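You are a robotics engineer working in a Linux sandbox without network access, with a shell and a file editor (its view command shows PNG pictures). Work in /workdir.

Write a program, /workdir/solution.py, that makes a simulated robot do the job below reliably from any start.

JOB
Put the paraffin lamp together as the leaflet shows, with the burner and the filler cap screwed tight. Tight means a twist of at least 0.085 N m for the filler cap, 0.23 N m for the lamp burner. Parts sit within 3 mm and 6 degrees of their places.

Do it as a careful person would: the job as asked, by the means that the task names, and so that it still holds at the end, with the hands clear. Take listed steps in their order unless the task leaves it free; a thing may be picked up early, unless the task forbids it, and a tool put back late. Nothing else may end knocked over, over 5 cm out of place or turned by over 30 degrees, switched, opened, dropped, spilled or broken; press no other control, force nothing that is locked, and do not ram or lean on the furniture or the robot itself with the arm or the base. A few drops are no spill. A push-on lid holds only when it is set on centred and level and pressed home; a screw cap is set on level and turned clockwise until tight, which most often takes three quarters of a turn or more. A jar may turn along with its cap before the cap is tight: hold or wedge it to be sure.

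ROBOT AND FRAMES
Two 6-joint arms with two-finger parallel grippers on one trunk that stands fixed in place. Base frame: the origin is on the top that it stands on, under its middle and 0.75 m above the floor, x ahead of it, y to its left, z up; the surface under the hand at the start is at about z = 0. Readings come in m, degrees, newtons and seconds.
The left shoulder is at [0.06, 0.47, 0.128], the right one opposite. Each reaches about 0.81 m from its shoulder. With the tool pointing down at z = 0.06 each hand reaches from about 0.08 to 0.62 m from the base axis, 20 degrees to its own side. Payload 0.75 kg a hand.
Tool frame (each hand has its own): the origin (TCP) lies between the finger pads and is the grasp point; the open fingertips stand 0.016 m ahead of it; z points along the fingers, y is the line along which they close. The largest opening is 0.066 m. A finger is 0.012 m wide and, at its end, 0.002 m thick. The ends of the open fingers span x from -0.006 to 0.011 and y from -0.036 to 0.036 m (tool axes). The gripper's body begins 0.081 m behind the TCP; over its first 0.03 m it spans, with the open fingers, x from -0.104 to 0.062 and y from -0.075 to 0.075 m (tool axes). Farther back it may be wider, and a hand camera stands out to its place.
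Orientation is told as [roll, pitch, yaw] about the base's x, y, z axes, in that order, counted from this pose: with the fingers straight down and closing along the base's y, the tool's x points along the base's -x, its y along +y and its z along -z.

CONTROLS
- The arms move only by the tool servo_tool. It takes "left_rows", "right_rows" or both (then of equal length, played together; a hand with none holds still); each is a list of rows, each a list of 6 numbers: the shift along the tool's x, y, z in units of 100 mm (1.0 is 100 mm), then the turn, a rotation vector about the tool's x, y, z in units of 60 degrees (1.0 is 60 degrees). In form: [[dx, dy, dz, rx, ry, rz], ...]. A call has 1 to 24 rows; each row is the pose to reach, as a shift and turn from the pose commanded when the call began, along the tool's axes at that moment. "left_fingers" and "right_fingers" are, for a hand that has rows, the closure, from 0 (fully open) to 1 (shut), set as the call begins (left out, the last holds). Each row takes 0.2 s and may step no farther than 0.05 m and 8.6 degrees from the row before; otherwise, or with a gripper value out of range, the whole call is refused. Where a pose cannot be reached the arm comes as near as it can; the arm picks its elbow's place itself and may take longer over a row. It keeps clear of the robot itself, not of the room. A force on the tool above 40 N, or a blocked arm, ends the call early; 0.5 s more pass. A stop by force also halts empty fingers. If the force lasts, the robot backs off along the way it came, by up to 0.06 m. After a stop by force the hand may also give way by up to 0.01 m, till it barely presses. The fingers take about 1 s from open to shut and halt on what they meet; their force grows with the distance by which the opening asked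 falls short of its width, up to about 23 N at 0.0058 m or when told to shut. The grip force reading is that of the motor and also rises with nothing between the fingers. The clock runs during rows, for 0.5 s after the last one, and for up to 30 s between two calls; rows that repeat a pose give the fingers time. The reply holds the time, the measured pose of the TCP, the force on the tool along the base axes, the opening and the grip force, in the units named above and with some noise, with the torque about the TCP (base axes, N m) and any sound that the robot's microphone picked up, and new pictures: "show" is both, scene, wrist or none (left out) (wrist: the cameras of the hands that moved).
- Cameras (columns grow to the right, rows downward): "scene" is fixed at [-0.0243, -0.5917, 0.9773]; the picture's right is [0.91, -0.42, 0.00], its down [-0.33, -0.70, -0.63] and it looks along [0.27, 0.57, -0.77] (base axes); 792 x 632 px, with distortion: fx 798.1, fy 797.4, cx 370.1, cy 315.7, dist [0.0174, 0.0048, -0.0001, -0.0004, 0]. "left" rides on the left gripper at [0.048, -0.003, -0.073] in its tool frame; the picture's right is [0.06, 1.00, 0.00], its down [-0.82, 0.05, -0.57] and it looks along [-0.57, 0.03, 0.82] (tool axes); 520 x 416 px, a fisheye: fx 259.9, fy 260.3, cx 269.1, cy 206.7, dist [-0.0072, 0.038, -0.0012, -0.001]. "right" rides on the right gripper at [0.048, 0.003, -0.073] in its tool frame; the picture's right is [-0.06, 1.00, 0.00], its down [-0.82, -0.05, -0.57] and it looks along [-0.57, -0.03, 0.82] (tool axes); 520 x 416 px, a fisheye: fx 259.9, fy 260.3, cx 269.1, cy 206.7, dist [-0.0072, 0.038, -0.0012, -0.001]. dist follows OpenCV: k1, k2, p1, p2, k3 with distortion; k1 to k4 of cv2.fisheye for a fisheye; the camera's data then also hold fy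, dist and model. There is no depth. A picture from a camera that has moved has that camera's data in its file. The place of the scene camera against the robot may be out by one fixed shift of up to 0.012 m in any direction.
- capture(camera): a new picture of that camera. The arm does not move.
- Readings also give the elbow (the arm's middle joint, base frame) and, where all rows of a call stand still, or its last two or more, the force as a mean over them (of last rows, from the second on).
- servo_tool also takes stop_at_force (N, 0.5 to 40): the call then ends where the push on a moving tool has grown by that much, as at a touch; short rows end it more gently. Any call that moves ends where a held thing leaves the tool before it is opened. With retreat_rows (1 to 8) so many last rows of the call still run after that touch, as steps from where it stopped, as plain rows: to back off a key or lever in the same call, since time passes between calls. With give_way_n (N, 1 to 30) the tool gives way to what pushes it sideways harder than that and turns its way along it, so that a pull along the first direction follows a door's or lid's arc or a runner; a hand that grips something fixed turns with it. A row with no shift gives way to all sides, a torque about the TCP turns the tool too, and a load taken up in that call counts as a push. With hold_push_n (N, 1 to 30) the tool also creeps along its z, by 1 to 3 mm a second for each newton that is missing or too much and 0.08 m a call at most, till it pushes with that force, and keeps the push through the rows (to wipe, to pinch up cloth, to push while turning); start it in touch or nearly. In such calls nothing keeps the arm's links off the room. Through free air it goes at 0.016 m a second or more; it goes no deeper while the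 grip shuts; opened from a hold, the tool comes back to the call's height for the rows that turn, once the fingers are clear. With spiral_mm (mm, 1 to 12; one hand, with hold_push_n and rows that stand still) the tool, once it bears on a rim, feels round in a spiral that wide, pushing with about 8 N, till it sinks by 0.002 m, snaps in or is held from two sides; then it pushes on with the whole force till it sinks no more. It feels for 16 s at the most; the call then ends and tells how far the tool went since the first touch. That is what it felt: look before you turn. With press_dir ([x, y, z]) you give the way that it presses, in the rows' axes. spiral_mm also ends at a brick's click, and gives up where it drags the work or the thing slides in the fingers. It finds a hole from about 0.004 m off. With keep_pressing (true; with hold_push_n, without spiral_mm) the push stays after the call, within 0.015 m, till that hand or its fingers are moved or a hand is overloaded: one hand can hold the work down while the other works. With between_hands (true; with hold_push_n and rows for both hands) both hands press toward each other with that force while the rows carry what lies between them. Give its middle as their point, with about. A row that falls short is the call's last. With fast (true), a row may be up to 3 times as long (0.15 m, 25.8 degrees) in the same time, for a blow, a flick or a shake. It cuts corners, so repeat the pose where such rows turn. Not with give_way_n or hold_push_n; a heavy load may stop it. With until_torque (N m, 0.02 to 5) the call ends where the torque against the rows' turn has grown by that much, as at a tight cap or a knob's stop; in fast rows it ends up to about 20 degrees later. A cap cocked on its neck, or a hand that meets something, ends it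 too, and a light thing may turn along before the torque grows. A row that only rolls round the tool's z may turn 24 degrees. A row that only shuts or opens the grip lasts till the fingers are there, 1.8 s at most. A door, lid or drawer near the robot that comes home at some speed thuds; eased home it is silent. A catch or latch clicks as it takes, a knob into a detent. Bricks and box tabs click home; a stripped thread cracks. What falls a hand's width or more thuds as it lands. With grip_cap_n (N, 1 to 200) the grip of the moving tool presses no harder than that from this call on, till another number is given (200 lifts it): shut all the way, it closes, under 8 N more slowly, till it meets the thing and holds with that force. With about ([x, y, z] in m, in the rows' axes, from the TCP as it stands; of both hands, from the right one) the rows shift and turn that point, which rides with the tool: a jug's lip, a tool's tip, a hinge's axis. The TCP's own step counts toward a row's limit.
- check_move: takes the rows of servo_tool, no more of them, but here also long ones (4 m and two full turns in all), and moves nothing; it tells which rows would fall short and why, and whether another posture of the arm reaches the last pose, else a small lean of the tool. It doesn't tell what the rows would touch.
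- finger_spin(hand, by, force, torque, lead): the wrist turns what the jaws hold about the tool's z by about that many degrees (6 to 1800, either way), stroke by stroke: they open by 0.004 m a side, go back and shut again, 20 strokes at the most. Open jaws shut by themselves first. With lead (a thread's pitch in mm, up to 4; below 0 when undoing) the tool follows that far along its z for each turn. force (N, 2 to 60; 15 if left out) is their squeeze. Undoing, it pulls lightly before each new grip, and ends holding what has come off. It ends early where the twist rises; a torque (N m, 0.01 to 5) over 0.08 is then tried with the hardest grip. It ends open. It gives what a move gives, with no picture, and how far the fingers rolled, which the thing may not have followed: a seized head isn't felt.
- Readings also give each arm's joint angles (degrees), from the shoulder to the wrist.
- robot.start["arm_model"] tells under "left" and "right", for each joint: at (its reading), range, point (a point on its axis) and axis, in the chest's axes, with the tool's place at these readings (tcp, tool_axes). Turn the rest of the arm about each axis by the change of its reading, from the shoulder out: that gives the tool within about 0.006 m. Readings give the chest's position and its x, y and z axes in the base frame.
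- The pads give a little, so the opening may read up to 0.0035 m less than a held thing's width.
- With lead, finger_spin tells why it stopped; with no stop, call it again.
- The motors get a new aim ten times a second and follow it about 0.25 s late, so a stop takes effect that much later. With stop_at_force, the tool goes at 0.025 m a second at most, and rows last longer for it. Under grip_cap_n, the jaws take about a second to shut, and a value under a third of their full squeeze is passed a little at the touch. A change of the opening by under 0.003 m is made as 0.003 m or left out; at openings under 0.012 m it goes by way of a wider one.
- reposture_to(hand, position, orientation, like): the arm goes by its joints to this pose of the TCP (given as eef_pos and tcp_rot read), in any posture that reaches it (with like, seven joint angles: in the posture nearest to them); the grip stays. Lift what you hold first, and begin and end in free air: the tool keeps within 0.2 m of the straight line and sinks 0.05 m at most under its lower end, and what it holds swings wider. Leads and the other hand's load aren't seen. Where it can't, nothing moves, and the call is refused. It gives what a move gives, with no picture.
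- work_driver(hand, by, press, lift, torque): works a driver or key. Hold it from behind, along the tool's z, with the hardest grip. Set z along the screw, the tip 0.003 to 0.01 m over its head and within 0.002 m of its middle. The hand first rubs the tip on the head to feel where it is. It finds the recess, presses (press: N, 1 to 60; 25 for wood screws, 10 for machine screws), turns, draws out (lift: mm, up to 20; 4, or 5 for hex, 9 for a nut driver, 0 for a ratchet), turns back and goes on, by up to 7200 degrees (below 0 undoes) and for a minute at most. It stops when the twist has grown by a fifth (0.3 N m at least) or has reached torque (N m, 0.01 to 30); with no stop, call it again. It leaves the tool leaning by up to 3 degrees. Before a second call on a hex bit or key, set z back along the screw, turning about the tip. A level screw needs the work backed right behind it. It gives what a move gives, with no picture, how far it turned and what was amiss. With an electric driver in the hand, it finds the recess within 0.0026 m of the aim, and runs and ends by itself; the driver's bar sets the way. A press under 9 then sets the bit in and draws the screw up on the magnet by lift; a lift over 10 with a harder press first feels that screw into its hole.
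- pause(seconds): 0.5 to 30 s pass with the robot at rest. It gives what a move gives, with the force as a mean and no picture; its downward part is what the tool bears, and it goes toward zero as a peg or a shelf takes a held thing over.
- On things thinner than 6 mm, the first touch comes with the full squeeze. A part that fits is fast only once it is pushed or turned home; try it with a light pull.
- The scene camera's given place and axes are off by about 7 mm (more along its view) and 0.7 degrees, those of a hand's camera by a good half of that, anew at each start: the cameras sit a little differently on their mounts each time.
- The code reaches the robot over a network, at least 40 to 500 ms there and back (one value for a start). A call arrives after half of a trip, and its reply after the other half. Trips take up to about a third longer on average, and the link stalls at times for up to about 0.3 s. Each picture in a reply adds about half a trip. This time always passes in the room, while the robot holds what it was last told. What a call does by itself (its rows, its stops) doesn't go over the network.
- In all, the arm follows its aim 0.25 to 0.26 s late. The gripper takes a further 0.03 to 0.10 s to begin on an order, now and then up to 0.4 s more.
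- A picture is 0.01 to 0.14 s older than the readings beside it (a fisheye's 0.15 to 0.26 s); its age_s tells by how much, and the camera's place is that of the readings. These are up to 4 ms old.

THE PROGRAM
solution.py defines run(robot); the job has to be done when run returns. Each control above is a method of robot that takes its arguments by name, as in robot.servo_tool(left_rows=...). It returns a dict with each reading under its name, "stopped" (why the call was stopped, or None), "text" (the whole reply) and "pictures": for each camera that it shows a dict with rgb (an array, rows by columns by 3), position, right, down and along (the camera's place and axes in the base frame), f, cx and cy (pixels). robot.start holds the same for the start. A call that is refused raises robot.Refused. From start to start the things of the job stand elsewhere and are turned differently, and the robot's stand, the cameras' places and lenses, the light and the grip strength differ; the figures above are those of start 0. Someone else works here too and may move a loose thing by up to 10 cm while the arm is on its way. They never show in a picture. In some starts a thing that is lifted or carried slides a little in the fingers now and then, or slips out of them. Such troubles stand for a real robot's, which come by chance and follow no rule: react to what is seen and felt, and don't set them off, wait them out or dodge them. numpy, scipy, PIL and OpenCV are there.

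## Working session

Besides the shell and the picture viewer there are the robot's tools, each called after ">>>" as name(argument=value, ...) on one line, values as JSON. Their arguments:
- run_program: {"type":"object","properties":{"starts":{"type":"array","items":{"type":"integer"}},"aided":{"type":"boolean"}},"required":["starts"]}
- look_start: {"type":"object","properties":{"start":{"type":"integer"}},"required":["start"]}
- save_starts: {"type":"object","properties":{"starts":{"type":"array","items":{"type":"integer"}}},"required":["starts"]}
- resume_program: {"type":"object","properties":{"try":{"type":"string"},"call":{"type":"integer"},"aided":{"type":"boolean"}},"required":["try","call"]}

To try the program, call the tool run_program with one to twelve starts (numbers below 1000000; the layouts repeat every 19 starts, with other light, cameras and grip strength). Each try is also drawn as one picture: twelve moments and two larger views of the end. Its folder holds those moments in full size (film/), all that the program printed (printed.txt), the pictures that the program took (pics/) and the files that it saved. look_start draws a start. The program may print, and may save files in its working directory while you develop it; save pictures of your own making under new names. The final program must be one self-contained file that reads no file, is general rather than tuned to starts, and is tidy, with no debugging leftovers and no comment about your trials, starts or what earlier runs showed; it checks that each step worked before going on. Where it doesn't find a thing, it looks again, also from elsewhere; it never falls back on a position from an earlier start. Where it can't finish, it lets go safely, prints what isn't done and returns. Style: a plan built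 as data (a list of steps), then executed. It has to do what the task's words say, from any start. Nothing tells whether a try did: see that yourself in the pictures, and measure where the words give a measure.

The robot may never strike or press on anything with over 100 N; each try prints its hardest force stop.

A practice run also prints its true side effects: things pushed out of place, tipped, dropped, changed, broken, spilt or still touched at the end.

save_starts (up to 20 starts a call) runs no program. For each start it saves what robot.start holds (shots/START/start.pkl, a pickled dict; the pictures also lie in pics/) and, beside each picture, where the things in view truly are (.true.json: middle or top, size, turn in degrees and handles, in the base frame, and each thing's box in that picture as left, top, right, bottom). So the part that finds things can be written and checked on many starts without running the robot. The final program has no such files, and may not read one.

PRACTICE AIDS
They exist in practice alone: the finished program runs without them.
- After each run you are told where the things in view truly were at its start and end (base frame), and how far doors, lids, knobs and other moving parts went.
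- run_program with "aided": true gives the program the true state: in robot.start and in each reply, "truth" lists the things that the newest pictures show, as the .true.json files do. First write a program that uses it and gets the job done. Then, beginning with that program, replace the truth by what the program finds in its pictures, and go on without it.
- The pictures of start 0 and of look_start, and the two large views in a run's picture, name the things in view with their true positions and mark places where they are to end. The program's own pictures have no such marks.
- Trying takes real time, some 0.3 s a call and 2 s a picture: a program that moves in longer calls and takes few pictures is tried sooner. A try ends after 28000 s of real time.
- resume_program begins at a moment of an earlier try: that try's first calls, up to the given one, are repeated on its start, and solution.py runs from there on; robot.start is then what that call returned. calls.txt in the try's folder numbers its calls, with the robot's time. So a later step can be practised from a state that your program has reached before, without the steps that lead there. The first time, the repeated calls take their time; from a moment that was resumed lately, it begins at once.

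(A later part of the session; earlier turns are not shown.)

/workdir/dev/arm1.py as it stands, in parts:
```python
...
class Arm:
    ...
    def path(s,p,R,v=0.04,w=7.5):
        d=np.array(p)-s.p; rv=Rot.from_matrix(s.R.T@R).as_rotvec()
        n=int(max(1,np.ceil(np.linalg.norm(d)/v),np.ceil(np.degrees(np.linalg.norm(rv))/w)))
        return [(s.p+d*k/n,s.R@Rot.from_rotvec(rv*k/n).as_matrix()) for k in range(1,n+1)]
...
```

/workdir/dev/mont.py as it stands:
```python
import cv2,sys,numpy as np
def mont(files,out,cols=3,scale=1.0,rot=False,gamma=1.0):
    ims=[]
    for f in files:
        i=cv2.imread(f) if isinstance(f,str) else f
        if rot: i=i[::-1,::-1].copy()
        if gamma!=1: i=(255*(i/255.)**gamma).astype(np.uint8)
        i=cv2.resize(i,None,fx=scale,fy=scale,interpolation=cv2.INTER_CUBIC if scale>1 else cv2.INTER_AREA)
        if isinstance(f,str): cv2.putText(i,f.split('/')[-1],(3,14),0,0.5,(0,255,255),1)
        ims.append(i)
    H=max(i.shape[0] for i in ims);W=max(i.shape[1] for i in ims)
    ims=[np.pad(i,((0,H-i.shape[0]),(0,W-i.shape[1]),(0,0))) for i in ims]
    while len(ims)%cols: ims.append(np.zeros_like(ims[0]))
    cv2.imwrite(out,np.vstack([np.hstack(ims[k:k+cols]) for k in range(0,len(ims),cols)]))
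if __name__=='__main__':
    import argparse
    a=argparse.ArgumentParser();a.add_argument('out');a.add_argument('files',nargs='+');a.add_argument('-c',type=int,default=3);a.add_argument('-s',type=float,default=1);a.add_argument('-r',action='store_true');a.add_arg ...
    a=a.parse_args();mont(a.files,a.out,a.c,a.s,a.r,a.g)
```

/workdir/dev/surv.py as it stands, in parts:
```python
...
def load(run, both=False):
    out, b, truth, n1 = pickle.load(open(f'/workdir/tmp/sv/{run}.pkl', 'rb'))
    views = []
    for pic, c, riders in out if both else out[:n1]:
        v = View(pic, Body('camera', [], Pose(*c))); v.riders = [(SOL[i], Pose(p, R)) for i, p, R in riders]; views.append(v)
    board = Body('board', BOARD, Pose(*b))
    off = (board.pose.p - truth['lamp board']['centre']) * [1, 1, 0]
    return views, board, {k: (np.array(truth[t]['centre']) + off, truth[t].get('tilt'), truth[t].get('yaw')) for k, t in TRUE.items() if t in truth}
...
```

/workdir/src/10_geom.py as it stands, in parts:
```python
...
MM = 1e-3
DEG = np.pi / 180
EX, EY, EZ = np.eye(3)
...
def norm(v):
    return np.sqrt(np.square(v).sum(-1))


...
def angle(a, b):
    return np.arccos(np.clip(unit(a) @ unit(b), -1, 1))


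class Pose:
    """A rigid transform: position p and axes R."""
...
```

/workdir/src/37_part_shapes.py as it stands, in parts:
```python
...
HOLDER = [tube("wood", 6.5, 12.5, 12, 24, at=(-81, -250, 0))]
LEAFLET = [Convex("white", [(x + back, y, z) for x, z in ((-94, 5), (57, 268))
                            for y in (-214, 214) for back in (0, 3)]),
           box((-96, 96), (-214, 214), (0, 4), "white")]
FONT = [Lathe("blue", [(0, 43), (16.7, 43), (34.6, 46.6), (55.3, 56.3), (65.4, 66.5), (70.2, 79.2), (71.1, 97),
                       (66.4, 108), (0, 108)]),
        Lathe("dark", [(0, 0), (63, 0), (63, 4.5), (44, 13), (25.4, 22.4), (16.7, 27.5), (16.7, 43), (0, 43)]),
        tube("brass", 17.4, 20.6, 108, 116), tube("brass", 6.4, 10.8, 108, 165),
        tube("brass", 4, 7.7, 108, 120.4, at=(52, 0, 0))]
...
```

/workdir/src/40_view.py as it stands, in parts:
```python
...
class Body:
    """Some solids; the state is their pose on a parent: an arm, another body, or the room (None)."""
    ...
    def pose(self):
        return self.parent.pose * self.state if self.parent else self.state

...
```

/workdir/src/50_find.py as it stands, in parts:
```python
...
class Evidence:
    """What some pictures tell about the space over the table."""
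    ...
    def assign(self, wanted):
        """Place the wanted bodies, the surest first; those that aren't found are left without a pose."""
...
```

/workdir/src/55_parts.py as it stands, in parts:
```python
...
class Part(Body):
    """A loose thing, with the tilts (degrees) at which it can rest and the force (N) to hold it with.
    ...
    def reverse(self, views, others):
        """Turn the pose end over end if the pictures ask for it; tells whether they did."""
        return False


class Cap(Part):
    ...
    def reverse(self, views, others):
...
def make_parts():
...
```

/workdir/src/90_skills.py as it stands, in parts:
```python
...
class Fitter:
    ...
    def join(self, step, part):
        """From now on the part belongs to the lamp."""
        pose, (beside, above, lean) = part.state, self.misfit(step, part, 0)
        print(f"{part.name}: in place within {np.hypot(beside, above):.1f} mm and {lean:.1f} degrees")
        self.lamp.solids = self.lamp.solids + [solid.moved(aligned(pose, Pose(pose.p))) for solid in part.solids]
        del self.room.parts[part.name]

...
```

```bash
cd /workdir && cat src/80_planner.py src/45_belief.py
```

```text
# ---------------------------------------------------------------- choosing how to carry a part

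Carry = namedtuple("Carry", "part arm grip taking leaving start end")
NO_WAY = np.inf, None
LOOK_BACK, LIFT = 90 * MM, 40 * MM


def strain(q):
    """How awkward a posture is; infinite beyond the joints' limits."""
    room = np.minimum(q - LOW, HIGH - q)
    if room.min() < 0:
        return np.inf
    return np.square(np.maximum(1 - room / (15 * DEG), 0)).sum() + 0.15 * abs(q[3]) + 0.05 * abs(q[5])


def cheapest(options, refine):
    """The cheapest (cost, result) that `refine` makes of some options, each led by a bound on its cost."""
    best = NO_WAY
    for option in sorted(options, key=lambda option: option[0]):
        if option[0] >= best[0]:
            break
        best = min(best, refine(*option), key=lambda result: result[0])
    return best


class Site:
    """A pose at which a part is taken or left, after or before a straight lift."""

    def __init__(self, planner, pose, lift=LIFT):
        part, self.spaces, self.tried = planner.part, planner.spaces, planner.tried
        self.pose, self.lift = pose, lift
        self.spokes = [(solid, part.pose) for solid in part.solids if not isinstance(solid, Lathe)]
        self.turns = [Pose(R=rz(np.arctan2(pose.R[2, 1], pose.R[2, 0]) + turn * DEG)) for turn in range(0, 360, 15)]
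        self.options, self.holds = cache(self.options), {}

    def ways(self, tool):
        return [tool, tool.shifted(EZ * self.lift), *(backed(tool, way) for way in (LOOK_BACK, 45 * MM, 15 * MM))]

    def options(self, arm, grip):
        """The tool's poses with this grip that the arm seems to reach, each with a bound on its cost."""
        options = []
        for turn in self.turns:
            tool = self.pose * turn * grip.tool
            cost, worst = 0.5 * (angle(tool.z, -EZ) / (45 * DEG)) ** 2, 0
            cost += sum(norm(tool.p - old.p) < 20 * MM and np.abs(tool.R - old.R).max() < 0.4 for old in self.tried)
            for pose in self.ways(tool)[:3]:
                q = arm.solve_read(pose.shifted(-arm.state[6:9])) if tool.z[2] < 0.1 and worst < np.inf else None
                worst = np.inf if q is None else max(worst, strain(q - arm.state[:6]))
            if worst < np.inf:
                options.append((cost + worst, tool))
        return options

    def bound(self, arm, grip):
        options = [self.holds[arm, grip]] if (arm, grip) in self.holds else self.options(arm, grip)
        return min((cost for cost, _ in options), default=np.inf)

    def hold(self, arm, grip):
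        """The cheapest of those poses that is clear of everything."""
        opening = grip.width + PLAY

        def refine(cost, tool):
            if gaps(tool(fingers_at(opening)), self.spokes).min() < 4 * MM:
                return NO_WAY
            rooms = []
            for pose in self.ways(tool):
                q = arm.solve(pose)
                if q is None:
                    return NO_WAY
                rooms.append(self.spaces[arm].clearance(q, opening))
                if rooms[-1][0] < (4 if rooms[1:] else 2) * MM:
                    return NO_WAY
            room, clutter = np.min(rooms[1:], 0)
            cramped = max(1 - rooms[0][0] / (7 * MM), 0) + max(1 - room / (14 * MM), 0)
            return cost + 2 * cramped + 60 * max(5 * MM - clutter, 0), tool

        if (arm, grip) not in self.holds:
            self.holds[arm, grip] = cheapest(self.options(arm, grip), refine)
        return self.holds[arm, grip]


class Planner:
    """Finds the hand and the grip that bring a part to its seat, if need be by way of rests on the table.

    It prefers other poses of the tool than those already tried.
    """

    DETOUR = 2.5

    def __init__(self, room, part, tried=()):
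        self.room, self.part, self.tried = room, part, tried
        self.spaces = {arm: room.space(arm, but=[part], beside=[]) for arm in room.arms}
        self.carry = cache(self.carry)

    def carry(self, start, end):
        def refine(_, arm, grip):
            cost, taking = start.hold(arm, grip)
            more, leaving = end.hold(arm, grip) if taking else NO_WAY
            return cost + more + grip.cost, Carry(self.part, arm, grip, taking, leaving, start, end)

        options = [(start.bound(arm, grip), arm, grip) for arm, grip in product(self.room.arms, self.part.grips)]
        return cheapest([(cost + end.bound(arm, grip) + grip.cost, arm, grip)
                         for cost, arm, grip in options if cost < np.inf], refine)

    def spots(self, radius):
        """Roomy places on level ground, well apart from each other."""
        room, X = self.room, grid((0.12, -0.3, 0.03), 0.02, (20, 36, 1)).reshape(-1, 3)
        solids = placed(room.things(room.board, self.part)) + room.fixtures
        free = np.min([gaps(X + EZ * up, solids) for up in (0, 0.05)] + [room.clutter.distance(X)], 0) - radius
        inside = np.min(np.array([0.15, 0.37]) - np.abs(room.board.pose.local(X)[:, :2]), 1)
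        merit = np.where((np.abs(inside) > radius + 10 * MM) & (free > 15 * MM),
                         np.minimum(free, 0.06) - 0.1 * norm(X[:, :2] - [0.28, 0.05]), -1)
        spots = []
        while merit.max() > -1 and len(spots) < 8:
            spots.append(X[merit.argmax()])
            merit[norm(X - spots[-1]) < 0.09] = -1
        return spots

    def rests(self, tilts):
        part, sites = self.part, []
        for tilt in tilts:
            spots = self.spots(norm(((part.points - part.middle) @ ry(tilt * DEG).T)[:, :2]).max())
            turns = [rz(heading * DEG) @ ry(tilt * DEG) for heading in range(0, 360, 30 if tilt % 180 else 360)]
            sites += [Site(self, set_down(part, R, spot, self.room.board)) for spot in spots for R in turns]
        return sites

    def toward(self, start, seat):
        """The cost of the best way to the seat, and its first carry."""
        best, upright = self.carry(start, seat), self.rests([0])
        lying = self.rests([tilt for tilt in self.part.tilts if tilt % 180][:1])
        upturned = self.rests([180] * int(start.pose.z[2] < -0.5))
        for detours in (product(upright), product(lying), product(lying, upright), product(upturned, lying)):
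            for rests in detours:
                cost = self.DETOUR * sum(2 - rest.pose.z[2] for rest in rests)
                if best[0] < cost + 2.5:
                    break
                for a, b in pairwise([start, *rests, seat]):
                    cost += self.carry(a, b)[0] if cost < best[0] else np.inf
                if cost < best[0]:
                    best = cost, self.carry(start, rests[0])[1]
        return best

    def aside(self):
        """The cost of the best carry to a roomy place, upright or as the part lies, and that carry."""
        start, lies = Site(self, self.part.pose), angle(self.part.pose.z, EZ) / DEG
        sites = self.rests({0, min(self.part.tilts, key=lambda tilt: abs(tilt - lies))})
        options = [(1 - site.pose.z[2], site) for site in sites if norm(site.pose.p - start.pose.p) > 0.07]
        return cheapest(options, lambda cost, site: (cost + self.carry(start, site)[0], self.carry(start, site)[1]))

    def rest_for(self, arm, grip, origin):
        """The carry that leaves a part that is already held: upright, where it was taken, or lying."""
        def refine(cost, site):
            more, leaving = site.hold(arm, grip)
            return cost + more, Carry(self.part, arm, grip, None, leaving, None, site)

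        options = [(2 - 2 * site.pose.z[2], site) for site in self.rests(self.part.tilts)]
        cost, carry = cheapest(options + [(1, Site(self, origin))], refine)
        if cost == np.inf:
            raise Trouble(f"no place to leave the {self.part.name}")
        return carry


def vantage(room, arm, worker, postures, target):
    """Joint readings from which an arm sees the target from the side while the worker takes these postures."""
    space, mount = room.space(arm, beside=postures), arm.camera.state
    blinds = [pair for q in postures[:2] for pair in worker.solids(q)]
    across = unit((target - (worker.tool(postures[1]) * worker.camera.state).p) * [1, 1, 0])
    probes = target + 15 * MM * np.vstack([np.eye(3), -np.eye(3)])

    def refine(cost, tool):
        q, eye = arm.solve(tool), tool(mount.p)
        if q is None or np.any(space.clearance(q, WIDEST) < [22 * MM, 10 * MM]):
            return NO_WAY
        rays = unit(probes - eye)
        hidden = [solid.hit(pose.local(eye), rays @ pose.R) < norm(probes - eye) for solid, pose in blinds]
        return cost + 3 * np.any(hidden, 0).mean(), q

    options = []
    for heading, lean, distance in product(np.arange(0, 360, 12) * DEG, (12, 27, 42), (0.2, 0.23, 0.27, 0.32)):
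        R = tool_axes(heading, lean * DEG)
        tool = Pose(target - R @ (mount.p + mount.z * distance), R)
        q = arm.solve_read(tool)
        if q is not None:
            cost = strain(q) / 2 + travel(arm.q, q) / 4 + 12 * distance - lean / 60
            options.append((cost + 1.5 * (rz(heading)[:, 0] @ across) ** 2, tool))
    return cheapest(options, refine)[1]


# ---------------------------------------------------------------- estimating poses

def spread(shift, turn, about=(0, 0, 0)):
    """Covariance of a pose that may shift (mm) and turn (degrees) about a point (from its origin)."""
    root = carried(np.diag(np.r_[np.ones(3) * shift * MM, np.ones(3) * turn * DEG]), -np.array(about, float))
    return root @ root.T


class Belief:
    """The joint uncertainty of some states, kept up to date with pictures (an iterated Kalman filter)."""

    def __init__(self):
        self.slots, self.P = {}, np.zeros((0, 0))
        self.random = np.random.default_rng(0)

    def reset(self, item, covariance):
        if item not in self.slots:
            self.slots[item] = slice(len(self.P), len(self.P) + len(covariance))
            self.P = np.pad(self.P, (0, len(covariance)))
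        slot = self.slots[item]
        self.P[slot], self.P[:, slot] = 0, 0
        self.P[slot, slot] = covariance

    def loosen(self, item, covariance):
        self.P[self.slots[item], self.slots[item]] += covariance

    def doubt(self, arm, times):
        """Allow for so many times the usual errors that hold only near one posture."""
        at = np.r_[self.slots[arm]][arm.PASSING]
        self.P[at, at] += (times * arm.SPREAD[arm.PASSING]) ** 2

    def fade(self, arm, keep):
        """Forget a share of the errors that hold only near one posture."""
        at = np.r_[self.slots[arm]][arm.PASSING]
        self.P[at] *= keep
        self.P[:, at] *= keep
        self.P[at, at] += (1 - keep ** 2) * arm.SPREAD[arm.PASSING] ** 2
        arm.state[arm.PASSING] *= keep

    def stacked(self, links):
        J = np.zeros((6, len(self.P)))
        for item, block in links.items():
            if item in self.slots:
                J[:, self.slots[item]] = block
        return J

    def move(self, step):
        for item, slot in self.slots.items():
            item.nudge(step[slot])

    def search(self, outlines, root):
        """The likeliest of the states within the uncertainty, by particles that move to ever sharper edges."""
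        flows = [outline.locate(self) @ root for outline in outlines]
        normal = np.vstack([np.einsum("ni,nij->nj", o.normal, flow) for o, flow in zip(outlines, flows)])
        _, size, ways = np.linalg.svd(normal / np.sqrt(len(normal)), full_matrices=False)
        size, ways = size[size > 0.5], ways[size > 0.5]
        if not len(size):
            return np.zeros(len(root))
        flows = [flow @ ways.T for flow in flows]
        z, top = self.random.normal(0, 1.3, (500, len(size))), int(np.clip(np.log2(size[0] / 2.5), 0, 3))
        z[0] = 0
        for level in np.repeat(np.arange(top, -1, -1), 4):
            merit = sum(o.merit(o.uv + (flow @ z.T).transpose(2, 0, 1), level) for o, flow in zip(outlines, flows))
            best = z[np.argsort(np.square(z).sum(1) / 2 - 120 * merit / len(normal))[:24]]
            jump = np.minimum(0.8, 1.5 * 2 ** level / size) * self.random.uniform(0.1, 1, (240, 1))
            z = np.vstack([best, np.repeat(best, 10, 0) + jump * self.random.normal(size=jump.shape)])
        return best[0] @ ways

    def fit(self, views, body, others=(), least=0.3):
        """Move the states till the body's edges lie on those of the pictures.

        Returns the share of its edges that were found, or None if too few are in sight; under the
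        share `least`, nothing changes. `length` is then how many pixels of edge were looked for.
        """
        def outlines(gap):
            found = [Outline(view, body, others, gap) for view in views]
            return [outline for outline in found if len(outline.X) * outline.gap > 25]

        before = {item: item.state for item in self.slots}
        root = np.linalg.cholesky(self.P + 1e-13 * np.eye(len(self.P)))
        lines, support = outlines(4.0), None
        if lines:
            z = self.search(lines, root)
            self.move(root @ z)
            lines = outlines(2.5)
        for sigma in (2.5, 1.8, 1.3, 1.0, 0.9, 0.9) if lines else ():
            H, pull, found = np.eye(len(z)), -z, []
            for line in lines:
                flow = line.locate(self)
                A = np.einsum("ni,nij->nj", line.normal, flow) @ root
                offset, weight = line.nearest(sigma)
                found.append(weight.sum() * line.gap)
                noise = 0.4 ** 2 + (0.2 * MM * line.scale) ** 2
                weight = weight * min(line.gap / 12, 25 / (weight.sum() + 1)) / noise
                H, pull = H + A.T @ (A * weight[:, None]), pull + A.T @ (weight * offset)
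            step = np.linalg.solve(H, pull)
            self.move(root @ step)
            self.length = sum(len(line.X) * line.gap for line in lines)
            z, support = z + step, sum(found) / self.length
        if support is not None and support >= least:
            self.P = root @ np.linalg.solve(H, root.T)
        else:
            for item, state in before.items():
                item.state = state
        return support
```

```bash
cd /workdir && cat src/40_view.py src/37_part_shapes.py; cat dev/surv.py dev/d1.py dev/drop.py dev/dbg.py
```

```text
# ---------------------------------------------------------------- bodies and pictures

class Body:
    """Some solids; the state is their pose on a parent: an arm, another body, or the room (None)."""

    def __init__(self, name, solids, state=None, parent=None):
        self.name, self.solids, self.state, self.parent = name, solids, state, parent
        self.round = all(isinstance(solid, Lathe) for solid in solids[:1])

    @property
    def points(self):
        return np.vstack([cloud(solid) for solid in self.solids])

    @property
    def probes(self):
        """A few points of the surface, and their tints."""
        tints = np.concatenate([[solid.tint] * len(cloud(solid)) for solid in self.solids])
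        some = np.random.default_rng(0).choice(len(tints), 90)
        return self.points[some], tints[some]

    @property
    def middle(self):
        return EZ * self.points[:, 2].max() / 2

    def at(self, pose):
        return Body(self.name, self.solids, pose)

    def nudge(self, step):
        self.state = self.state and self.state.nudged(step)

    @property
    def pose(self):
        return self.parent.pose * self.state if self.parent else self.state

    def motion(self):
        """The pose, and how it shifts and turns with each state on which it depends."""
        outer, links = self.parent.motion() if self.parent else (Pose(), {})
        pose = outer * self.state
        links = {item: carried(J, pose.p - outer.p) for item, J in links.items()}
        return pose, {**links, self: np.kron(np.eye(2), outer.R)}


def placed(bodies):
    return [(solid, pose) for body in bodies for pose in [body.pose] for solid in body.solids]


@cache
def cloud(solid):
    return solid.surface(np.clip(solid.size / 9, 4 * MM, 14 * MM))


def gaps(X, solids):
    """How far each point is from the nearest of some placed solids."""
    return np.min([np.ones(len(X))] + [solid.distance(pose.local(X)) for solid, pose in solids], 0)


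def camera_pose(picture):
    u, _, v = np.linalg.svd(np.array([picture["right"], picture["down"], picture["along"]]).T)
    return Pose(picture["position"], u @ v)


def sample(image, uv):
    """Bilinear values of an image at pixels (rows, columns, 2)."""
    return cv2.remap(image, uv.astype(np.float32), None, cv2.INTER_LINEAR, borderMode=cv2.BORDER_REPLICATE)


def blur(image, width):
    return cv2.GaussianBlur(image, (0, 0), width)


class View:
    """A picture with its lens, its camera, and the robot's solids that screen parts of it."""

    TONES = np.float32([[0.25, 0.25, 0.25], [-1, 1, 0], [0, -0.7, 0.7]])
    TURNS, FINE = 8, 128

    def __init__(self, picture, camera):
        self.camera, self.riders = camera, []
        self.f = np.array([picture["f"], picture.get("fy", picture["f"])])
        self.c = np.array([picture["cx"], picture["cy"]])
        self.k = np.r_[picture.get("dist", []), np.zeros(5)]
        self.fisheye = picture.get("model") == "fisheye"
        self.rgb = blur(np.float32(picture["rgb"]), 0.8) + 12
        self.size = np.array(self.rgb.shape[1::-1])
        self.slopes = [np.int16(cv2.Sobel(self.rgb, -1, x, 1 - x, scale=self.FINE / 8)) for x in (1, 0)]
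        self.fields = {}

    def screen(self, solids):
        back = self.camera.pose.inv()
        self.riders = [(solid, back * pose) for solid, pose in solids]

    @property
    def screens(self):
        camera = self.camera.pose
        return [(solid, camera * pose) for solid, pose in self.riders]

    def freeze(self):
        self.camera = Body("camera", [], self.camera.pose)

    def pixels(self, Y):
        """Where points given in the camera's axes appear."""
        k = self.k
        if self.fisheye:
            r = np.hypot(Y[..., 0], Y[..., 1]) + 1e-12
            t = np.minimum(np.arctan2(r, Y[..., 2]), 1.6)
            u = t * t
            gain = t * (1 + u * (k[0] + u * (k[1] + u * (k[2] + u * k[3])))) / r
            return Y[..., :2] * gain[..., None] * self.f + self.c
        x, y = (Y[..., i] / np.maximum(Y[..., 2], 1e-3) for i in (0, 1))
        u = np.minimum(x * x + y * y, 2)
        gain = 1 + u * (k[0] + u * (k[1] + u * k[4]))
        return np.stack([x * gain + 2 * k[2] * x * y + k[3] * (u + 2 * x * x),
                         y * gain + k[2] * (u + 2 * y * y) + 2 * k[3] * x * y], -1) * self.f + self.c

    def project(self, X):
        return self.pixels(self.camera.pose.local(X))

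    def rays(self, uv):
        d, k = (np.asarray(uv, float) - self.c) / self.f, self.k
        r = norm(d) + 1e-12
        t = np.linspace(0, 1.5, 400)
        if self.fisheye:
            t = np.interp(r, t * np.polyval([k[3], k[2], k[1], k[0], 1], t * t), t)
        else:
            t = np.arctan(np.interp(r, t * np.polyval([k[4], k[1], k[0], 1], t * t), t))
        return np.concatenate([d * (np.sin(t) / r)[..., None], np.cos(t)[..., None]], -1) @ self.camera.pose.R.T

    def covers(self, uv, rim=3):
        inside = np.all((uv > rim) & (uv < self.size - 1 - rim), -1)
        return inside & (norm((uv - self.c) / self.f) < 1.08)

    def index(self, X):
        """The numbers of the pixels on which these points appear; 0 outside the picture."""
        uv = self.project(X)
        return np.int32((np.rint(uv) @ [1, self.size[0]]) * self.covers(uv))

    def depth(self, rays, solids):
        """How far each ray from the camera goes before it meets one of these placed solids."""
        eye, far = self.camera.pose.p, np.full(len(rays), np.inf)
        for solid, pose in solids:
            to = pose(solid.middle) - eye
            near = np.flatnonzero(rays @ to > np.sqrt(max(to @ to - (solid.size + 3 * MM) ** 2, 0)) - 0.05 * solid.size)
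            if len(near):
                far[near] = np.minimum(far[near], solid.hit(pose.local(eye), rays[near] @ pose.R))
        return far

    def mask(self, solids):
        """The pixels that these placed solids cover."""
        uv = grid((1, 1), 3, (self.size + 2) // 3)
        hit = np.isfinite(self.depth(self.rays(uv).reshape(-1, 3), solids)).reshape(uv.shape[:2]).T
        return hit.repeat(3, 0).repeat(3, 1)[:self.size[1], :self.size[0]]

    def sees(self, X, solids):
        """Which points are in the picture and hidden neither by the robot nor by these solids."""
        seen = self.covers(self.project(X))
        to = X[seen] - self.camera.pose.p
        seen[seen] = self.depth(unit(to), self.screens + solids) > norm(to) - 1.5 * MM
        return seen

    def field(self, green, level):
        """For each pixel and direction of a normal, how much edge lies within about 2 ** level pixels."""
        if (green, level) not in self.fields:
            if level:
                wide = cv2.dilate(self.field(green, level - 1), np.ones((3, 3)))
                self.fields[green, level] = cv2.pyrDown(wide)
            else:
                gx, gy = (cv2.transform(g / blur(self.rgb, 2), self.TONES / self.FINE) for g in self.slopes)
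                self.fields[green, level] = np.dstack([ridges(gx, gy, green, turn * np.pi / self.TURNS)
                                                       for turn in range(self.TURNS * (1 + green))])
        return self.fields[green, level]


def ridges(gx, gy, green, turn):
    """How clear an edge with its normal turned this way is at each pixel, from the slopes of the tones."""
    c, s = float(np.cos(turn)), float(np.sin(turn))
    across, along = contrast(gx * c + gy * s, green), contrast(gy * c - gx * s, False)
    edge = np.maximum(across - along * (0.3 if green else 0.8), 0)
    edge = np.maximum(edge - blur(edge, 3) - 0.002, 0)
    return np.uint8(255 * edge / (edge + 0.015))


def contrast(change, green):
    """The size of a change of tones; for a green thing, only that of leaving green."""
    return np.maximum(-change[..., 1], 0) if green else np.sqrt(np.einsum("...i,...i", change, change))


class Outline:
    """The edges of a body that one view can see."""

    def __init__(self, view, body, others, gap=3.0):
        self.view, self.body = view, body
        self.green = body.solids[0].tint == "green"
        self.faint = 0.004 if body.solids[0].tint == "glass" else 0.01
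        pose = body.pose
        eye = pose.local(view.camera.pose.p)
        self.scale = view.f[0] / max(norm(eye - body.solids[0].middle), 0.05)
        self.gap = max(gap, body.solids[0].size * self.scale / 70)
        X, T = (np.vstack(a) for a in zip(*(solid.edges(eye, self.gap / self.scale) for solid in body.solids)))
        shortening = norm(np.cross(T, unit(X - eye)))
        kept = np.diff(np.floor(np.cumsum(shortening)), prepend=0) > 0
        kept[kept] = view.sees(pose(X[kept]), placed([body] + [other for other in others if other is not body]))
        self.X, self.T = X[kept], T[kept]

    def locate(self, belief):
        """Project the edges, and tell how their pixels move with the belief's states."""
        (pose, moves), (camera, turns) = self.body.motion(), self.view.camera.motion()
        X = pose(self.X)
        self.uv = self.view.pixels(camera.local(X))
        slope = (self.view.pixels(camera.local(X[:, None] + np.eye(3) * 1e-5)) - self.uv[:, None]) * 1e5
        self.along = unit(np.einsum("ni,nij->nj", self.T @ pose.R.T, slope))
        self.normal = self.along[:, ::-1] * [1, -1]
        slope = slope.transpose(0, 2, 1)
        shift = belief.stacked(moves) - carried(belief.stacked(turns), pose.p - camera.p)
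        return np.concatenate([slope, np.cross((X - pose.p)[:, None], slope)], 2) @ shift

    def merit(self, uv, level):
        """How much edge lies under the points, for each set of their pixels."""
        field = self.view.field(self.green, level)
        turn = np.rint(np.arctan2(self.normal[:, 1], self.normal[:, 0]) * View.TURNS / np.pi).astype(int)
        u, v = np.clip(np.rint(uv / 2 ** level), 0, np.array(field.shape[1::-1]) - 1).astype(int).T
        return field[v, u, turn[:, None] % field.shape[2]].sum(0) / 255

    def nearest(self, sigma):
        """For each point, the offset of the likeliest edge along its normal, and its weight."""
        view, steps = self.view, np.arange(-10, 10.1) / 2
        uv = self.uv[:, None] + self.normal[:, None] * steps[:, None]
        level = sample(view.rgb, uv).mean(1, keepdims=True) * View.FINE
        gx, gy = (sample(g, uv) / level @ View.TONES.T for g in view.slopes)
        across, along = (contrast(gx * d[:, :1, None] + gy * d[:, 1:, None], green)
                         for d, green in ((self.normal, self.green), (self.along, False)))
        a, b, c = across[:, :-2], across[:, 1:-1], across[:, 2:]
        clear = np.clip(b - along[:, 1:-1] * (0.4 if self.green else 1.2) - self.faint / 2, 0, None)
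        merit = ((b >= a) & (b > c)) * np.sqrt(clear) * np.exp(-(steps[1:-1] / sigma) ** 2 / 4.5)
        at = np.arange(len(b)), merit.argmax(1)
        offset = steps[1:-1][at[1]] + 0.25 * (a - c)[at] / np.minimum((a - 2 * b + c)[at], -1e-9)
        return offset, (merit[at] > 0) * np.minimum(clear[at] / (3 * self.faint), 1) / (1 + (offset / sigma) ** 2) ** 2


# ---------------------------------------------------------------- the shapes of the job's things

BOARD_TOP = 12 * MM
BOARD = [Convex("green", [(i * x, j * y, z) for i in (-1, 1) for j in (-1, 1)
                          for x, y, z in ((149.6, 369, 0), (150.2, 371, 10.2), (144, 365, 12))])]
HOLDER = [tube("wood", 6.5, 12.5, 12, 24, at=(-81, -250, 0))]
LEAFLET = [Convex("white", [(x + back, y, z) for x, z in ((-94, 5), (57, 268))
                            for y in (-214, 214) for back in (0, 3)]),
           box((-96, 96), (-214, 214), (0, 4), "white")]
FONT = [Lathe("blue", [(0, 43), (16.7, 43), (34.6, 46.6), (55.3, 56.3), (65.4, 66.5), (70.2, 79.2), (71.1, 97),
                       (66.4, 108), (0, 108)]),
        Lathe("dark", [(0, 0), (63, 0), (63, 4.5), (44, 13), (25.4, 22.4), (16.7, 27.5), (16.7, 43), (0, 43)]),
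        tube("brass", 17.4, 20.6, 108, 116), tube("brass", 6.4, 10.8, 108, 165),
        tube("brass", 4, 7.7, 108, 120.4, at=(52, 0, 0))]
CAP = [Lathe("brass", [(0, 11.3), (8.5, 11.3), (8.5, 0), (12.4, 0), (12.4, 13.2), (11.8, 14), (0, 14)])]
WICK = [tube("white", 11.8, 14.7, 20, 53.1), tube("brass", 12.3, 15, 0, 20)]
BURNER = [Lathe("brass", [(16.1, 13), (17.8, 9.4), (22.3, 9.4), (22.3, 0), (25.3, 0), (25.3, 31), (34, 31), (34, 34),
                          (28.9, 34), (28.9, 50.1), (26.1, 50.1), (26.1, 34.5), (16.1, 34.5)])]
SPREADER = [Lathe("brass", [(0, 0), (4.5, 0), (5.7, 2.3), (5.7, 20.3), (12, 20.3), (12, 32.2), (10.6, 35.4),
                            (0, 35.4)])]
RING = [Lathe("brass", [(60.6, 16.3), (71, 16.3), (71, 28.4), (68.7, 28.4), (68.7, 18.5), (60.6, 18.5)]),
        tube("brass", 30, 34.4, 0, 11.3),
        *(Convex("brass", np.array([(x, y, z + up) for x, z in ((34, 6), (61, 15)) for y in (-2.5, 2.5)
                                    for up in (0, 3)]) @ rz(turn * DEG).T) for turn in (30, 150, 270))]
CHIMNEY = [Lathe("glass", [(23.3, 0), (25.1, 0), (25.7, 23), (28.7, 35.5), (29.1, 45), (28.9, 54), (24.9, 66),
                           (20.1, 80.5), (19.9, 136), (17.8, 136), (18, 80), (26.8, 54), (26.8, 35), (23.3, 23)])]
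SHADE = [Lathe("white", [(63.3, 0), (65.8, 0), (66.1, 13.5), (63.7, 28.4), (56.7, 44.1), (45.8, 55.7), (36.2, 61.4),
                         (29.8, 64.1), (29.8, 80), (26.6, 80), (26.6, 61.8), (42, 54), (54.5, 42), (61, 27)])]
"""cache of first surveys: python3 dev/surv.py RUN.. makes tmp/sv/RUN.pkl; load(name) -> views, board, truth"""
from nl import *
import nl, os
SOL = [*POST, *[s for _, s in FINGERS], *PALM, *LINKS]
TRUE = {'font': 'lamp font', 'filler cap': 'filler cap', 'wick': 'round wick', 'burner': 'lamp burner', 'flame spreader': 'flame spreader', 'shade ring': 'shade ring', 'chimney': 'lamp chimney', 'shade': 'opal lamp shade', 'board': 'lamp board', 'leaflet': 'paraffin lamp leaflet'}
class Play:
    class Refused(Exception): pass
    def __init__(s, run):
        s.f = open(f'/workdir/runs/{run}/replies.pkl', 'rb'); s.start = pickle.load(s.f); s.truth = {}
        if 'FRESH START' in open(f'/workdir/runs/{run}/log.txt').read():
            while True:
                n, k, r = pickle.load(s.f)
                if n == 'pause': break
            s.start = {**s.start, **r, 'pictures': {c: s.capture()['pictures'][c] for c in ('scene', 'left', 'right')}}
    def __getattr__(s, n):
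        def f(**k):
            while True:
                n0, k0, r = pickle.load(s.f)
                if n0 == n: break
                assert n0 == 'servo_tool' and n == 'capture', (n0, n)
                s.room.hear(r)
            s.truth.update({t['name']: t for t in r.get('truth') or []})
            return r
        return f
def make(run):
    init = View.__init__
    def keep(self, picture, camera): init(self, picture, camera); self.picture = picture
    View.__init__ = keep
    p = Play(run); room = p.room = Room(p)
    for a in room.arms: a.sync()
    room.visit = lambda *a: None
    room.go = lambda *a: None
    # replay by hand: every logged move is heard, every capture is used
    def visit(arm, station):
        while True:
            at = p.f.tell(); n, k, r = pickle.load(p.f)
            if n == 'capture': p.f.seek(at); break
            room.hear(r)
        if station is not PARK or True: arm.opening = arm.reply[arm.side + '_opening']
    room.visit = visit
    visit(room.arms[0], None)
    views = room.survey(SURVEYS[0])
    n1 = len(views)
    at = p.f.tell()
    txt = open(f'/workdir/runs/{run}/log.txt').read().split('FRESH START')[-1]
    line = [l for l in txt.split('\n') if 'LOCATED' in l][0]
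    if len(line.split('] [')[-1].split(']')[0].split()) % 100 > 15 and 'FRESH' not in open(f'/workdir/runs/{run}/log.txt').read() or ' None' in txt.split('plan ')[0]:
        views += room.survey(SURVEYS[1])
    View.__init__ = init
    out = [({k: v for k, v in w.picture.items()}, (w.camera.pose.p, w.camera.pose.R), [(SOL.index(s), q.p, q.R) for s, q in w.riders]) for w in views]
    pickle.dump((out, (room.board.pose.p, room.board.pose.R), p.truth, n1), open(f'/workdir/tmp/sv/{run}.pkl', 'wb'))
def load(run, both=False):
    out, b, truth, n1 = pickle.load(open(f'/workdir/tmp/sv/{run}.pkl', 'rb'))
    views = []
    for pic, c, riders in out if both else out[:n1]:
        v = View(pic, Body('camera', [], Pose(*c))); v.riders = [(SOL[i], Pose(p, R)) for i, p, R in riders]; views.append(v)
    board = Body('board', BOARD, Pose(*b))
    off = (board.pose.p - truth['lamp board']['centre']) * [1, 1, 0]
    return views, board, {k: (np.array(truth[t]['centre']) + off, truth[t].get('tilt'), truth[t].get('yaw')) for k, t in TRUE.items() if t in truth}
if __name__ == '__main__':
    for d in [x for a in sys.argv[1:] for x in sorted(glob.glob('/workdir/runs/' + a + '*'))]:
        run = os.path.basename(d)
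        if not os.path.exists(f'/workdir/tmp/sv/{run}.pkl'):
            try: make(run)
            except Exception as e: print(run, repr(e))
from surv import *
run=sys.argv[1]; name=sys.argv[2]
views,board,T=load(run,len(sys.argv)>3)
print(len(views),T[name])
holder=Body('holder',HOLDER,Pose(),board)
ev=Evidence(views,board,[holder])
ev.assign([Part("leaflet", LEAFLET, (0,))]); ev.assign([Part("font", FONT, (0,))])
parts=make_parts(); b=parts.pop(name); ev.assign(list(parts.values()))
vol={t:ev.volume(t) for t in {s.tint for s in b.solids}}
c=T[name][0]; ij=np.rint((c-ev.CORNER)[:2]/ev.CELL).astype(int)
for tilt in b.tilts:
    turns=[rz(h*DEG)@ry(tilt*DEG) for h in range(0,360,15 if tilt%180 else 360)]
    m=np.array([ev.fills(b,R,vol) for R in turns]).max(0)
    print(tilt,'near truth %.2f'%m[ij[0]-2:ij[0]+3,ij[1]-2:ij[1]+3].max(),'max %.2f'%m.max(),[(ev.places[a][:2]*1e3,round(float(m.flat[a]),2)) for a in ev.peaks(m)])
for h in range(0,360,45):
    s,p=ev.test(b,set_down(b,rz(h*DEG)@ry(T[name][1]*DEG),c*[1,1,0],board),4); print(h,'%.1f'%s,(p(b.middle)-c)*1e3,p.z)
ims=[]
for v,maps in ev.tints.items():
    u,w=v.project(c).astype(int)
    if v.covers(np.array([u,w]),20) and v.sees(c[None]+[0,0,.02],[])[0]:
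        cr=np.s_[w-20:w+20,u-20:u+20]
        a=np.uint8(np.clip(v.rgb[cr][...,::-1]-12,0,255)); m=np.uint8(127+127*np.float32(maps['brass'].reshape(v.size[::-1])[cr]))
        ims.append(np.vstack([a,np.dstack([m,m,m*ev.open[v][cr]])]))
cv2.imwrite('tmp/a.png',cv2.resize(np.hstack(ims),None,fx=4,fy=4,interpolation=cv2.INTER_NEAREST))

# prelude: tip some parts over the board's edge, then start the real program afresh
def scramble(robot):
    f = Fitter(robot); room = f.room
    f.let_go(PLAN[0]); room.locate()
    rng = np.random.default_rng(int(abs(robot.start['pictures']['scene']['position'][0]) * 1e5))
    names = ['filler cap', 'flame spreader'] + list(rng.choice(['wick', 'burner', 'chimney', 'shade ring', 'shade'], 2, replace=False, p=[.27, .25, .24, .12, .12]))
    for name in names:
        part = room.parts[name]
        if not part.state or part.pose.z[2] < .8: continue
        room.park()
        planner = Planner(room, part); start = Site(planner, part.pose)
        r = {'filler cap': 12.4, 'flame spreader': 5, 'wick': 15, 'burner': 25, 'chimney': 25, 'shade ring': 30, 'shade': 25}[name] * MM
        big = norm(part.points[:, :2]).max()
        for _ in range(60):
            side, d = rng.choice([-1, -1, 1]), rng.uniform(2 * MM, r + 5 * MM)
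            p = room.board.pose([side * (.144 + d), rng.uniform(-.33, .33), BOARD_TOP])
            probe = p + np.array([[side * k * part.middle[2], 0, z] for k in (0, 1, 2) for z in (0, .04)])
            if gaps(probe, placed(room.things(room.board, part)) + room.fixtures).min() < big + .025: continue
            site = Site(planner, Pose(p))
            site.turns = [Pose(R=rz(t * DEG)) for t in (-15, 0, 15, 165, 180, 195)]
            cost, carry = planner.carry(start, site)
            if cost < np.inf: break
        else: continue
        say('DROP', name, side, d * 1e3, p * 1e3)
        try:
            if not f.pick(carry): continue
            arm = carry.arm
            room.go(arm, arm.solve(carry.leaving.shifted(EZ * LIFT)))
            for h in (8 * MM, 1.5 * MM):
                v = room.view(arm); room.fit([v], room.board)
                with suppress(Trouble): f.see([v], part, .5, 1)
                f.steer(arm, site.pose.shifted(EZ * h))
            arm.open(WIDEST if name != 'shade ring' else 25 * MM); arm.open(arm.opening)
            part.state, part.parent, arm.held = part.pose, None, None
            f.belief.reset(part, spread(3, 3))
            arm.glide(backed(arm.pose, 60 * MM), .5)
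            part.state = None
        except f.mishaps as t:
            say('scramble trouble', t); f.let_go(PLAN[0]); room.locate()
    room.park()
_main = _run
def _run(robot):
    scramble(robot)
    r = robot.pause(seconds=3)
    start = dict(robot.start); start.update({k: v for k, v in r.items() if k != 'pictures'})
    start['pictures'] = {c: robot.capture(camera=c)['pictures'][c] for c in ('scene', 'left', 'right')}
    robot.start = start
    say('FRESH START')
    _main(robot)


# ================================================================ DEBUG (not part of the final program)
import time, pickle, os, resource
np.set_printoptions(precision=1, suppress=True, linewidth=200)
DBG = dict(n=0, t0=time.time(), truth={}, room=None, calls=0, tag='')
TRUE = {'font': 'lamp font', 'filler cap': 'filler cap', 'wick': 'round wick', 'burner': 'lamp burner', 'flame spreader': 'flame spreader', 'shade ring': 'shade ring', 'chimney': 'lamp chimney', 'shade': 'opal lamp shade', 'board': 'lamp board', 'leaflet': 'paraffin lamp leaflet'}
def say(*a): print('[%d c%d %.0fs]' % (time.time() - DBG['t0'], DBG['calls'], DBG['room'].arms[0].reply['clock'] if DBG['room'] else 0), *a, flush=True)
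def _draw(im, uv, col):
    for a in uv:
        if np.isfinite(a).all() and abs(a).max() < 3000: cv2.circle(im, (int(((a[0] + .5) * 1.5 - .5) * 16), int(((a[1] + .5) * 1.5 - .5) * 16)), 9, col, -1, cv2.LINE_AA, 4)
def _over(v, bodies, others):
    im = cv2.resize(np.uint8(255 * (np.clip(v.rgb[..., ::-1] - 12, 0, 255) / 255) ** .75), None, fx=1.5, fy=1.5, interpolation=cv2.INTER_CUBIC)
    for b in bodies:
        o = Outline(v, b, others, 3)
        if len(o.X):
            o.locate(Belief()); e, w = o.nearest(1.); _draw(im, o.uv[w > .3], (0, 255, 0)); _draw(im, o.uv[w <= .3], (0, 0, 255))
    return im[::-1, ::-1].copy() if v.fisheye else cv2.resize(im, (780, 624))
def _save(views, bodies, tag):
    os.makedirs('ov', exist_ok=True); DBG['n'] += 1
    cv2.imwrite('ov/%03d_%s.jpg' % (DBG['n'], tag.replace(' ', '_')), np.hstack([_over(v, bodies, DBG['room'].things()) for v in views]))
    return DBG['n']
def _terr(b):
    t, r = DBG['truth'].get(TRUE.get(b.name)), DBG['room']
    if not t or not b.state or 'lamp board' not in DBG['truth']: return ''
    c = b.pose(b.middle if b.name != 'font' else [0, 0, .0825])
    return 'terr %s tilt %.0f/%s' % ((c - t['centre'] - (r.board.pose.p - DBG['truth']['lamp board']['centre']) * [1, 1, 0]) * 1e3, angle(b.pose.z, EZ) / DEG, '%s yaw %s' % (t.get('tilt'), t.get('yaw', t.get('turn'))))
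def _wrap(cls, name, after=None, before=None):
    f = getattr(cls, name)
    def g(self, *a, **k):
        if before: before(self, *a, **k)
        r = f(self, *a, **k)
        if after: after(self, r, *a, **k)
        return r
    setattr(cls, name, g)
class _Spy:
    """Logs all replies; with REPLAY=(folder, n) the first n replies come from that log."""
    def __init__(s, r):
        s._r = r; s.start = r.start; s.Refused = r.Refused; s.old = []
        if REPLAY:
            with open(REPLAY[0] + '/replies.pkl', 'rb') as f:
                s.start = pickle.load(f)
                try:
                    while len(s.old) < REPLAY[1]: s.old.append(f.tell()); pickle.load(f)
                except EOFError: pass
            s.f = open(REPLAY[0] + '/replies.pkl', 'rb')
        s.log = open('replies.pkl', 'wb'); pickle.dump(s.start, s.log)
        DBG['truth'].update({t['name']: t for t in s.start.get('truth') or []})
    def __getattr__(s, n):
        def f(**k):
            if DBG['calls'] < len(s.old):
                s.f.seek(s.old[DBG['calls']]); n0, k0, r = pickle.load(s.f)
                if n0 != n or k0.keys() != k.keys(): say('DIVERGED', n0, n); raise SystemExit
            else:
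                try: r = getattr(s._r, n)(**k)
                except s.Refused as e: r = str(e)
            DBG['calls'] += 1; pickle.dump((n, k, r), s.log); s.log.flush()
            if isinstance(r, str): raise s.Refused(r)
            DBG['truth'].update({t['name']: t for t in r.get('truth') or []})
            if r.get('stopped'): say('STOPPED', n, r['stopped'])
            x = [l for l in r['text'].split('\n') if l and not l.startswith(('left_', 'right_', 'chest', 'clock', 'stopped', 'stops so far')) and 'joints allow' not in l and n != 'capture']
            if x: say('TEXT', n, x)
            return r
        return f
REPLAY = None
Fitter.PATIENCE = 4
_wrap(Room, '__init__', lambda s, r, *a: DBG.update(room=s))
def _fit(s, r, views, body, least=.3):
    DBG['sup'] = r
    if body.name == 'board': DBG.setdefault('bs', []).append(-1 if r is None else r)
_wrap(Room, 'fit', _fit)
def _located(s, r):
    say('LOCATED board', s.board.pose.p * 1e3, np.array(DBG.pop('bs', [])) * 10, 'mem', resource.getrusage(0).ru_maxrss // 1000)
    for b in [s.leaflet, s.lamp, *s.parts.values()]: print('    ', b.name, b.state and b.pose(b.middle) * 1e3, _terr(b))
_wrap(Room, 'locate', _located)
def _assigned(s, r, wanted):
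    if len(wanted) > 1 or wanted and wanted[0].name not in ('leaflet', 'font'):
        V = list(s.tints); os.makedirs('ov', exist_ok=True); DBG['n'] += 1
        P = [cv2.resize(_over(v, s.known + [s.board], s.known), (520, 416)) for v in V]; P += [0 * P[0]] * (-len(P) % 4)
        cv2.imwrite('ov/%03d_survey.jpg' % DBG['n'], np.vstack([np.hstack(P[i:i + 4]) for i in range(0, len(P), 4)]))
_wrap(Evidence, 'assign', _assigned)
_see = Fitter.see
def see(s, views, body, shift, turn):
    p = body.pose
    try: _see(s, views, body, shift, turn)
    finally:
        n = _save(views, [b for b in {body, s.lamp} if b.state], body.name) if body is not s.lamp or (DBG['sup'] or 0) < .3 else 0
        d = p.to(body.pose)
        say('  see', body.name, '#%d' % n, 'sup %.2f' % (DBG['sup'] or -1), 'moved', d[:3] * 1e3, '%.1f' % (angle(p.z, body.pose.z) / DEG), _terr(body))
Fitter.see = see
_wrap(Fitter, 'misfit', lambda s, r, st, p, h: say('  misfit at', h, np.array(r), s.seat(st, h).local(p.pose.p)[:2] * 1e3))
def _chosen(s, r, step, part):
    c = r[0]; say('CARRY', c.part.name, c.arm.side, 'grip z %.0f beta %.0f' % (c.grip.tool(PADS)[2] * 1e3, np.arctan2(c.grip.tool.z[0], -c.grip.tool.z[2]) / DEG), 'cost %.1f+%.1f' % (c.start.hold(c.arm, c.grip)[0], c.end.hold(c.arm, c.grip)[0]), 'to seat' if r[1] else 'to rest %s %s' % (c.end.pose.p * 1e3, c.end.pose.z), 'q', c.arm.solve(c.taking) / DEG, c.arm.solve(c.leaving) / DEG)
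_wrap(Fitter, 'choose', _chosen, lambda s, a, b: say('plan', b.name))
_wrap(Arm, 'relax', lambda s, r: DBG.get('tw') and say('  TW', *DBG.pop('tw')))
_wrap(Arm, 'shut', lambda s, r, f: say('  shut', s.side, s.opening * 1e3, s.reply[s.side + '_gripper_force']))
_wrap(Arm, 'settle', lambda s, r, g, *a: say('  settled', s.pose.to(g)[:3] * 1e3, '%.1f' % (norm(s.pose.to(g)[3:]) / DEG)))
_wrap(Arm, 'roll', lambda s, r, t: t > 0 and DBG.setdefault('tw', []).append('%.0f:%.2f:%.1f' % (t / DEG, r, (s.pose.p[2] - DBG['z0']) * 1e3)))
_wrap(Arm, 'press', None, lambda s, f: (DBG.update(z0=s.pose.p[2]), say('  press', f)))
_wrap(Space, 'route', lambda s, r, *a: len(r) > 1 and say('  route', s.arm.side, len(r)))
_wrap(Fitter, 'watch', lambda s, r, a, p, t: say('WATCH', r[1] and ((r[1].camera.pose.p - t) * 1e3, r[1].q / DEG), 'own', (a.camera.pose.p - t) * 1e3))
_wrap(Fitter, 'stroke', lambda s, r, *a: say('STROKE', r[0].side, 5 * len(r[1]) - 5))
_wrap(Fitter, 'join', lambda s, r, st, p: say('JOINED', p.name, *[(t['centre'], t['tilt'], t['yaw']) for t in (DBG['truth'].get(TRUE[p.name]), DBG['truth'].get('lamp font')) if t]))
_wrap(Cap, 'reverse', lambda s, r, *a: r and say('REVERSED', _terr(s)))
_wrap(Fitter, 'let_go', None, lambda s, st: say('LET GO'))
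_run = run
def run(robot):
    import sys
    out = sys.stdout; sys.stdout = open('log.txt', 'w')
    try: _run(_Spy(robot))
    finally:
        sys.stdout.flush(); sys.stdout = out
        print(''.join(l[:150] for l in open('log.txt') if not l.startswith(('[', ' ')) and 'in place within' not in l and 'tight at' not in l))
    say('END mem', resource.getrusage(0).ru_maxrss // 1000, 'cpu %.0f' % time.process_time())
```

```bash
cd /workdir && cat dev/nl.py | head -40; ls tmp/sv; cp -r src old/src_044; cat > dev/d2.py <<'EOF'
"""python3 dev/d2.py PATTERN..: detection on cached surveys; prints parts that are missing or off"""
from surv import *
import time
for f in [x for a in sys.argv[1:] for x in sorted(glob.glob('/workdir/tmp/sv/' + a + '*'))]:
    run = os.path.basename(f)[:-4]; t0 = time.process_time()
    views, board, T = load(run)
    holder = Body('holder', HOLDER, Pose(), board)
    ev = Evidence(views, board, [holder])
    ev.assign([Part("leaflet", LEAFLET, (0,))]); lamp = Part("font", FONT, (0,)); ev.assign([lamp])
    parts = make_parts(); ev.assign(list(parts.values()))
    out = []
    for p in parts.values():
        if not p.state: out.append(p.name + ' MISSING'); continue
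        p.reverse(views, [lamp] + [q for q in parts.values() if q.state and q is not p])
        if p.name not in T: continue
        e, tilt = norm(p.pose(p.middle) - T[p.name][0]) / MM, angle(p.pose.z, EZ) / DEG
        if e > 3 or abs(tilt - T[p.name][1]) > 6: out.append('%s %.1fmm tilt %.0f/%.0f' % (p.name, e, tilt, T[p.name][1]))
    print(run, '%.0fs' % (time.process_time() - t0), '; '.join(out), flush=True)
EOF
export OMP_NUM_THREADS=1; (python3 dev/d2.py 043 > tmp/d2a.txt 2>&1 &  python3 dev/d2.py 042 > tmp/d2b.txt 2>&1; wait); cat tmp/d2a.txt tmp/d2b.txt
```

```text
import glob,json,pickle,time,sys
for f in sorted(glob.glob('/workdir/src/*.py')): exec(compile(open(f).read(),f,'exec'))
from mont import mont
def draw(im,uv,col=(255,0,0),sc=1,r=1):
    for a in np.reshape(uv,(-1,2)):
        if np.isfinite(a).all() and abs(a).max()<3000: cv2.circle(im,(int(((a[0]+.5)*sc-.5)*16),int(((a[1]+.5)*sc-.5)*16)),int(r*16),col,-1,cv2.LINE_AA,4)
np.set_printoptions(precision=2,suppress=True,linewidth=200)
def start(s): return pickle.load(open(f'/workdir/shots/{s}/start.pkl','rb'))
def survey_log(s): return pickle.load(open(glob.glob(f'/workdir/runs/01[78]_start{s}')[0]+'/log.pkl','rb'))
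def overlay(v,bodies,sc=1,screens=False,g=.75):
    im=cv2.resize(np.uint8(255*(np.clip(v.rgb[...,::-1]-12,0,255)/255)**g),None,fx=sc,fy=sc,interpolation=cv2.INTER_CUBIC)
    for b in bodies:
        o=Outline(v,b,bodies,3)
        if len(o.X):
            o.locate(Belief());e,w=o.nearest(1.)
            draw(im,o.uv[w>.3],(0,255,0),sc,.55);draw(im,o.uv[w<=.3],(0,0,255),sc,.55)
    if screens:
        for s,p in v.screens:
            X,_=s.edges(p.local(v.camera.pose.p),.004)
            if len(X): draw(im,v.project(p(X)),(255,255,0),sc,.6)
    return im[::-1,::-1].copy() if v.fisheye else im
039_start112.pkl
039_start131.pkl
039_start60.pkl
039_start64.pkl
039_start67.pkl
039_start80.pkl
039_start99.pkl
041_start206.pkl
041_start208.pkl
041_start209.pkl
041_start210.pkl
041_start211.pkl
041_start212.pkl
041_start213.pkl
041_start214.pkl
041_start216.pkl
042_start208.pkl
042_start215.pkl
042_start217.pkl
042_start218.pkl
042_start220.pkl
042_start227.pkl
043_start228.pkl
043_start229.pkl
043_start234.pkl
043_start236.pkl
043_start237.pkl
043_start239.pkl
043_start242.pkl
043_start243.pkl
043_start228 27s 
043_start229 26s filler cap 2.3mm tilt 26/39; wick 3.0mm tilt 89/90; burner 3.4mm tilt 1/0; flame spreader 3.0mm tilt 180/180; chimney 3.4mm tilt 96/96
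043_start234 36s filler cap 1.2mm tilt 7/0; flame spreader MISSING
043_start236 28s filler cap 7.3mm tilt 3/41; chimney 3.3mm tilt 96/96
043_start237 24s filler cap 2.1mm tilt 27/37; chimney 3.1mm tilt 97/96
043_start239 36s flame spreader MISSING
043_start242 27s filler cap 0.9mm tilt 141/41
043_start243 25s 
042_start208 25s 
042_start215 24s 
042_start217 24s 
042_start218 23s 
042_start220 23s wick 3.9mm tilt 0/0; flame spreader 3.1mm tilt 0/0; shade ring 3.5mm tilt 0/0
042_start227 25s 
```

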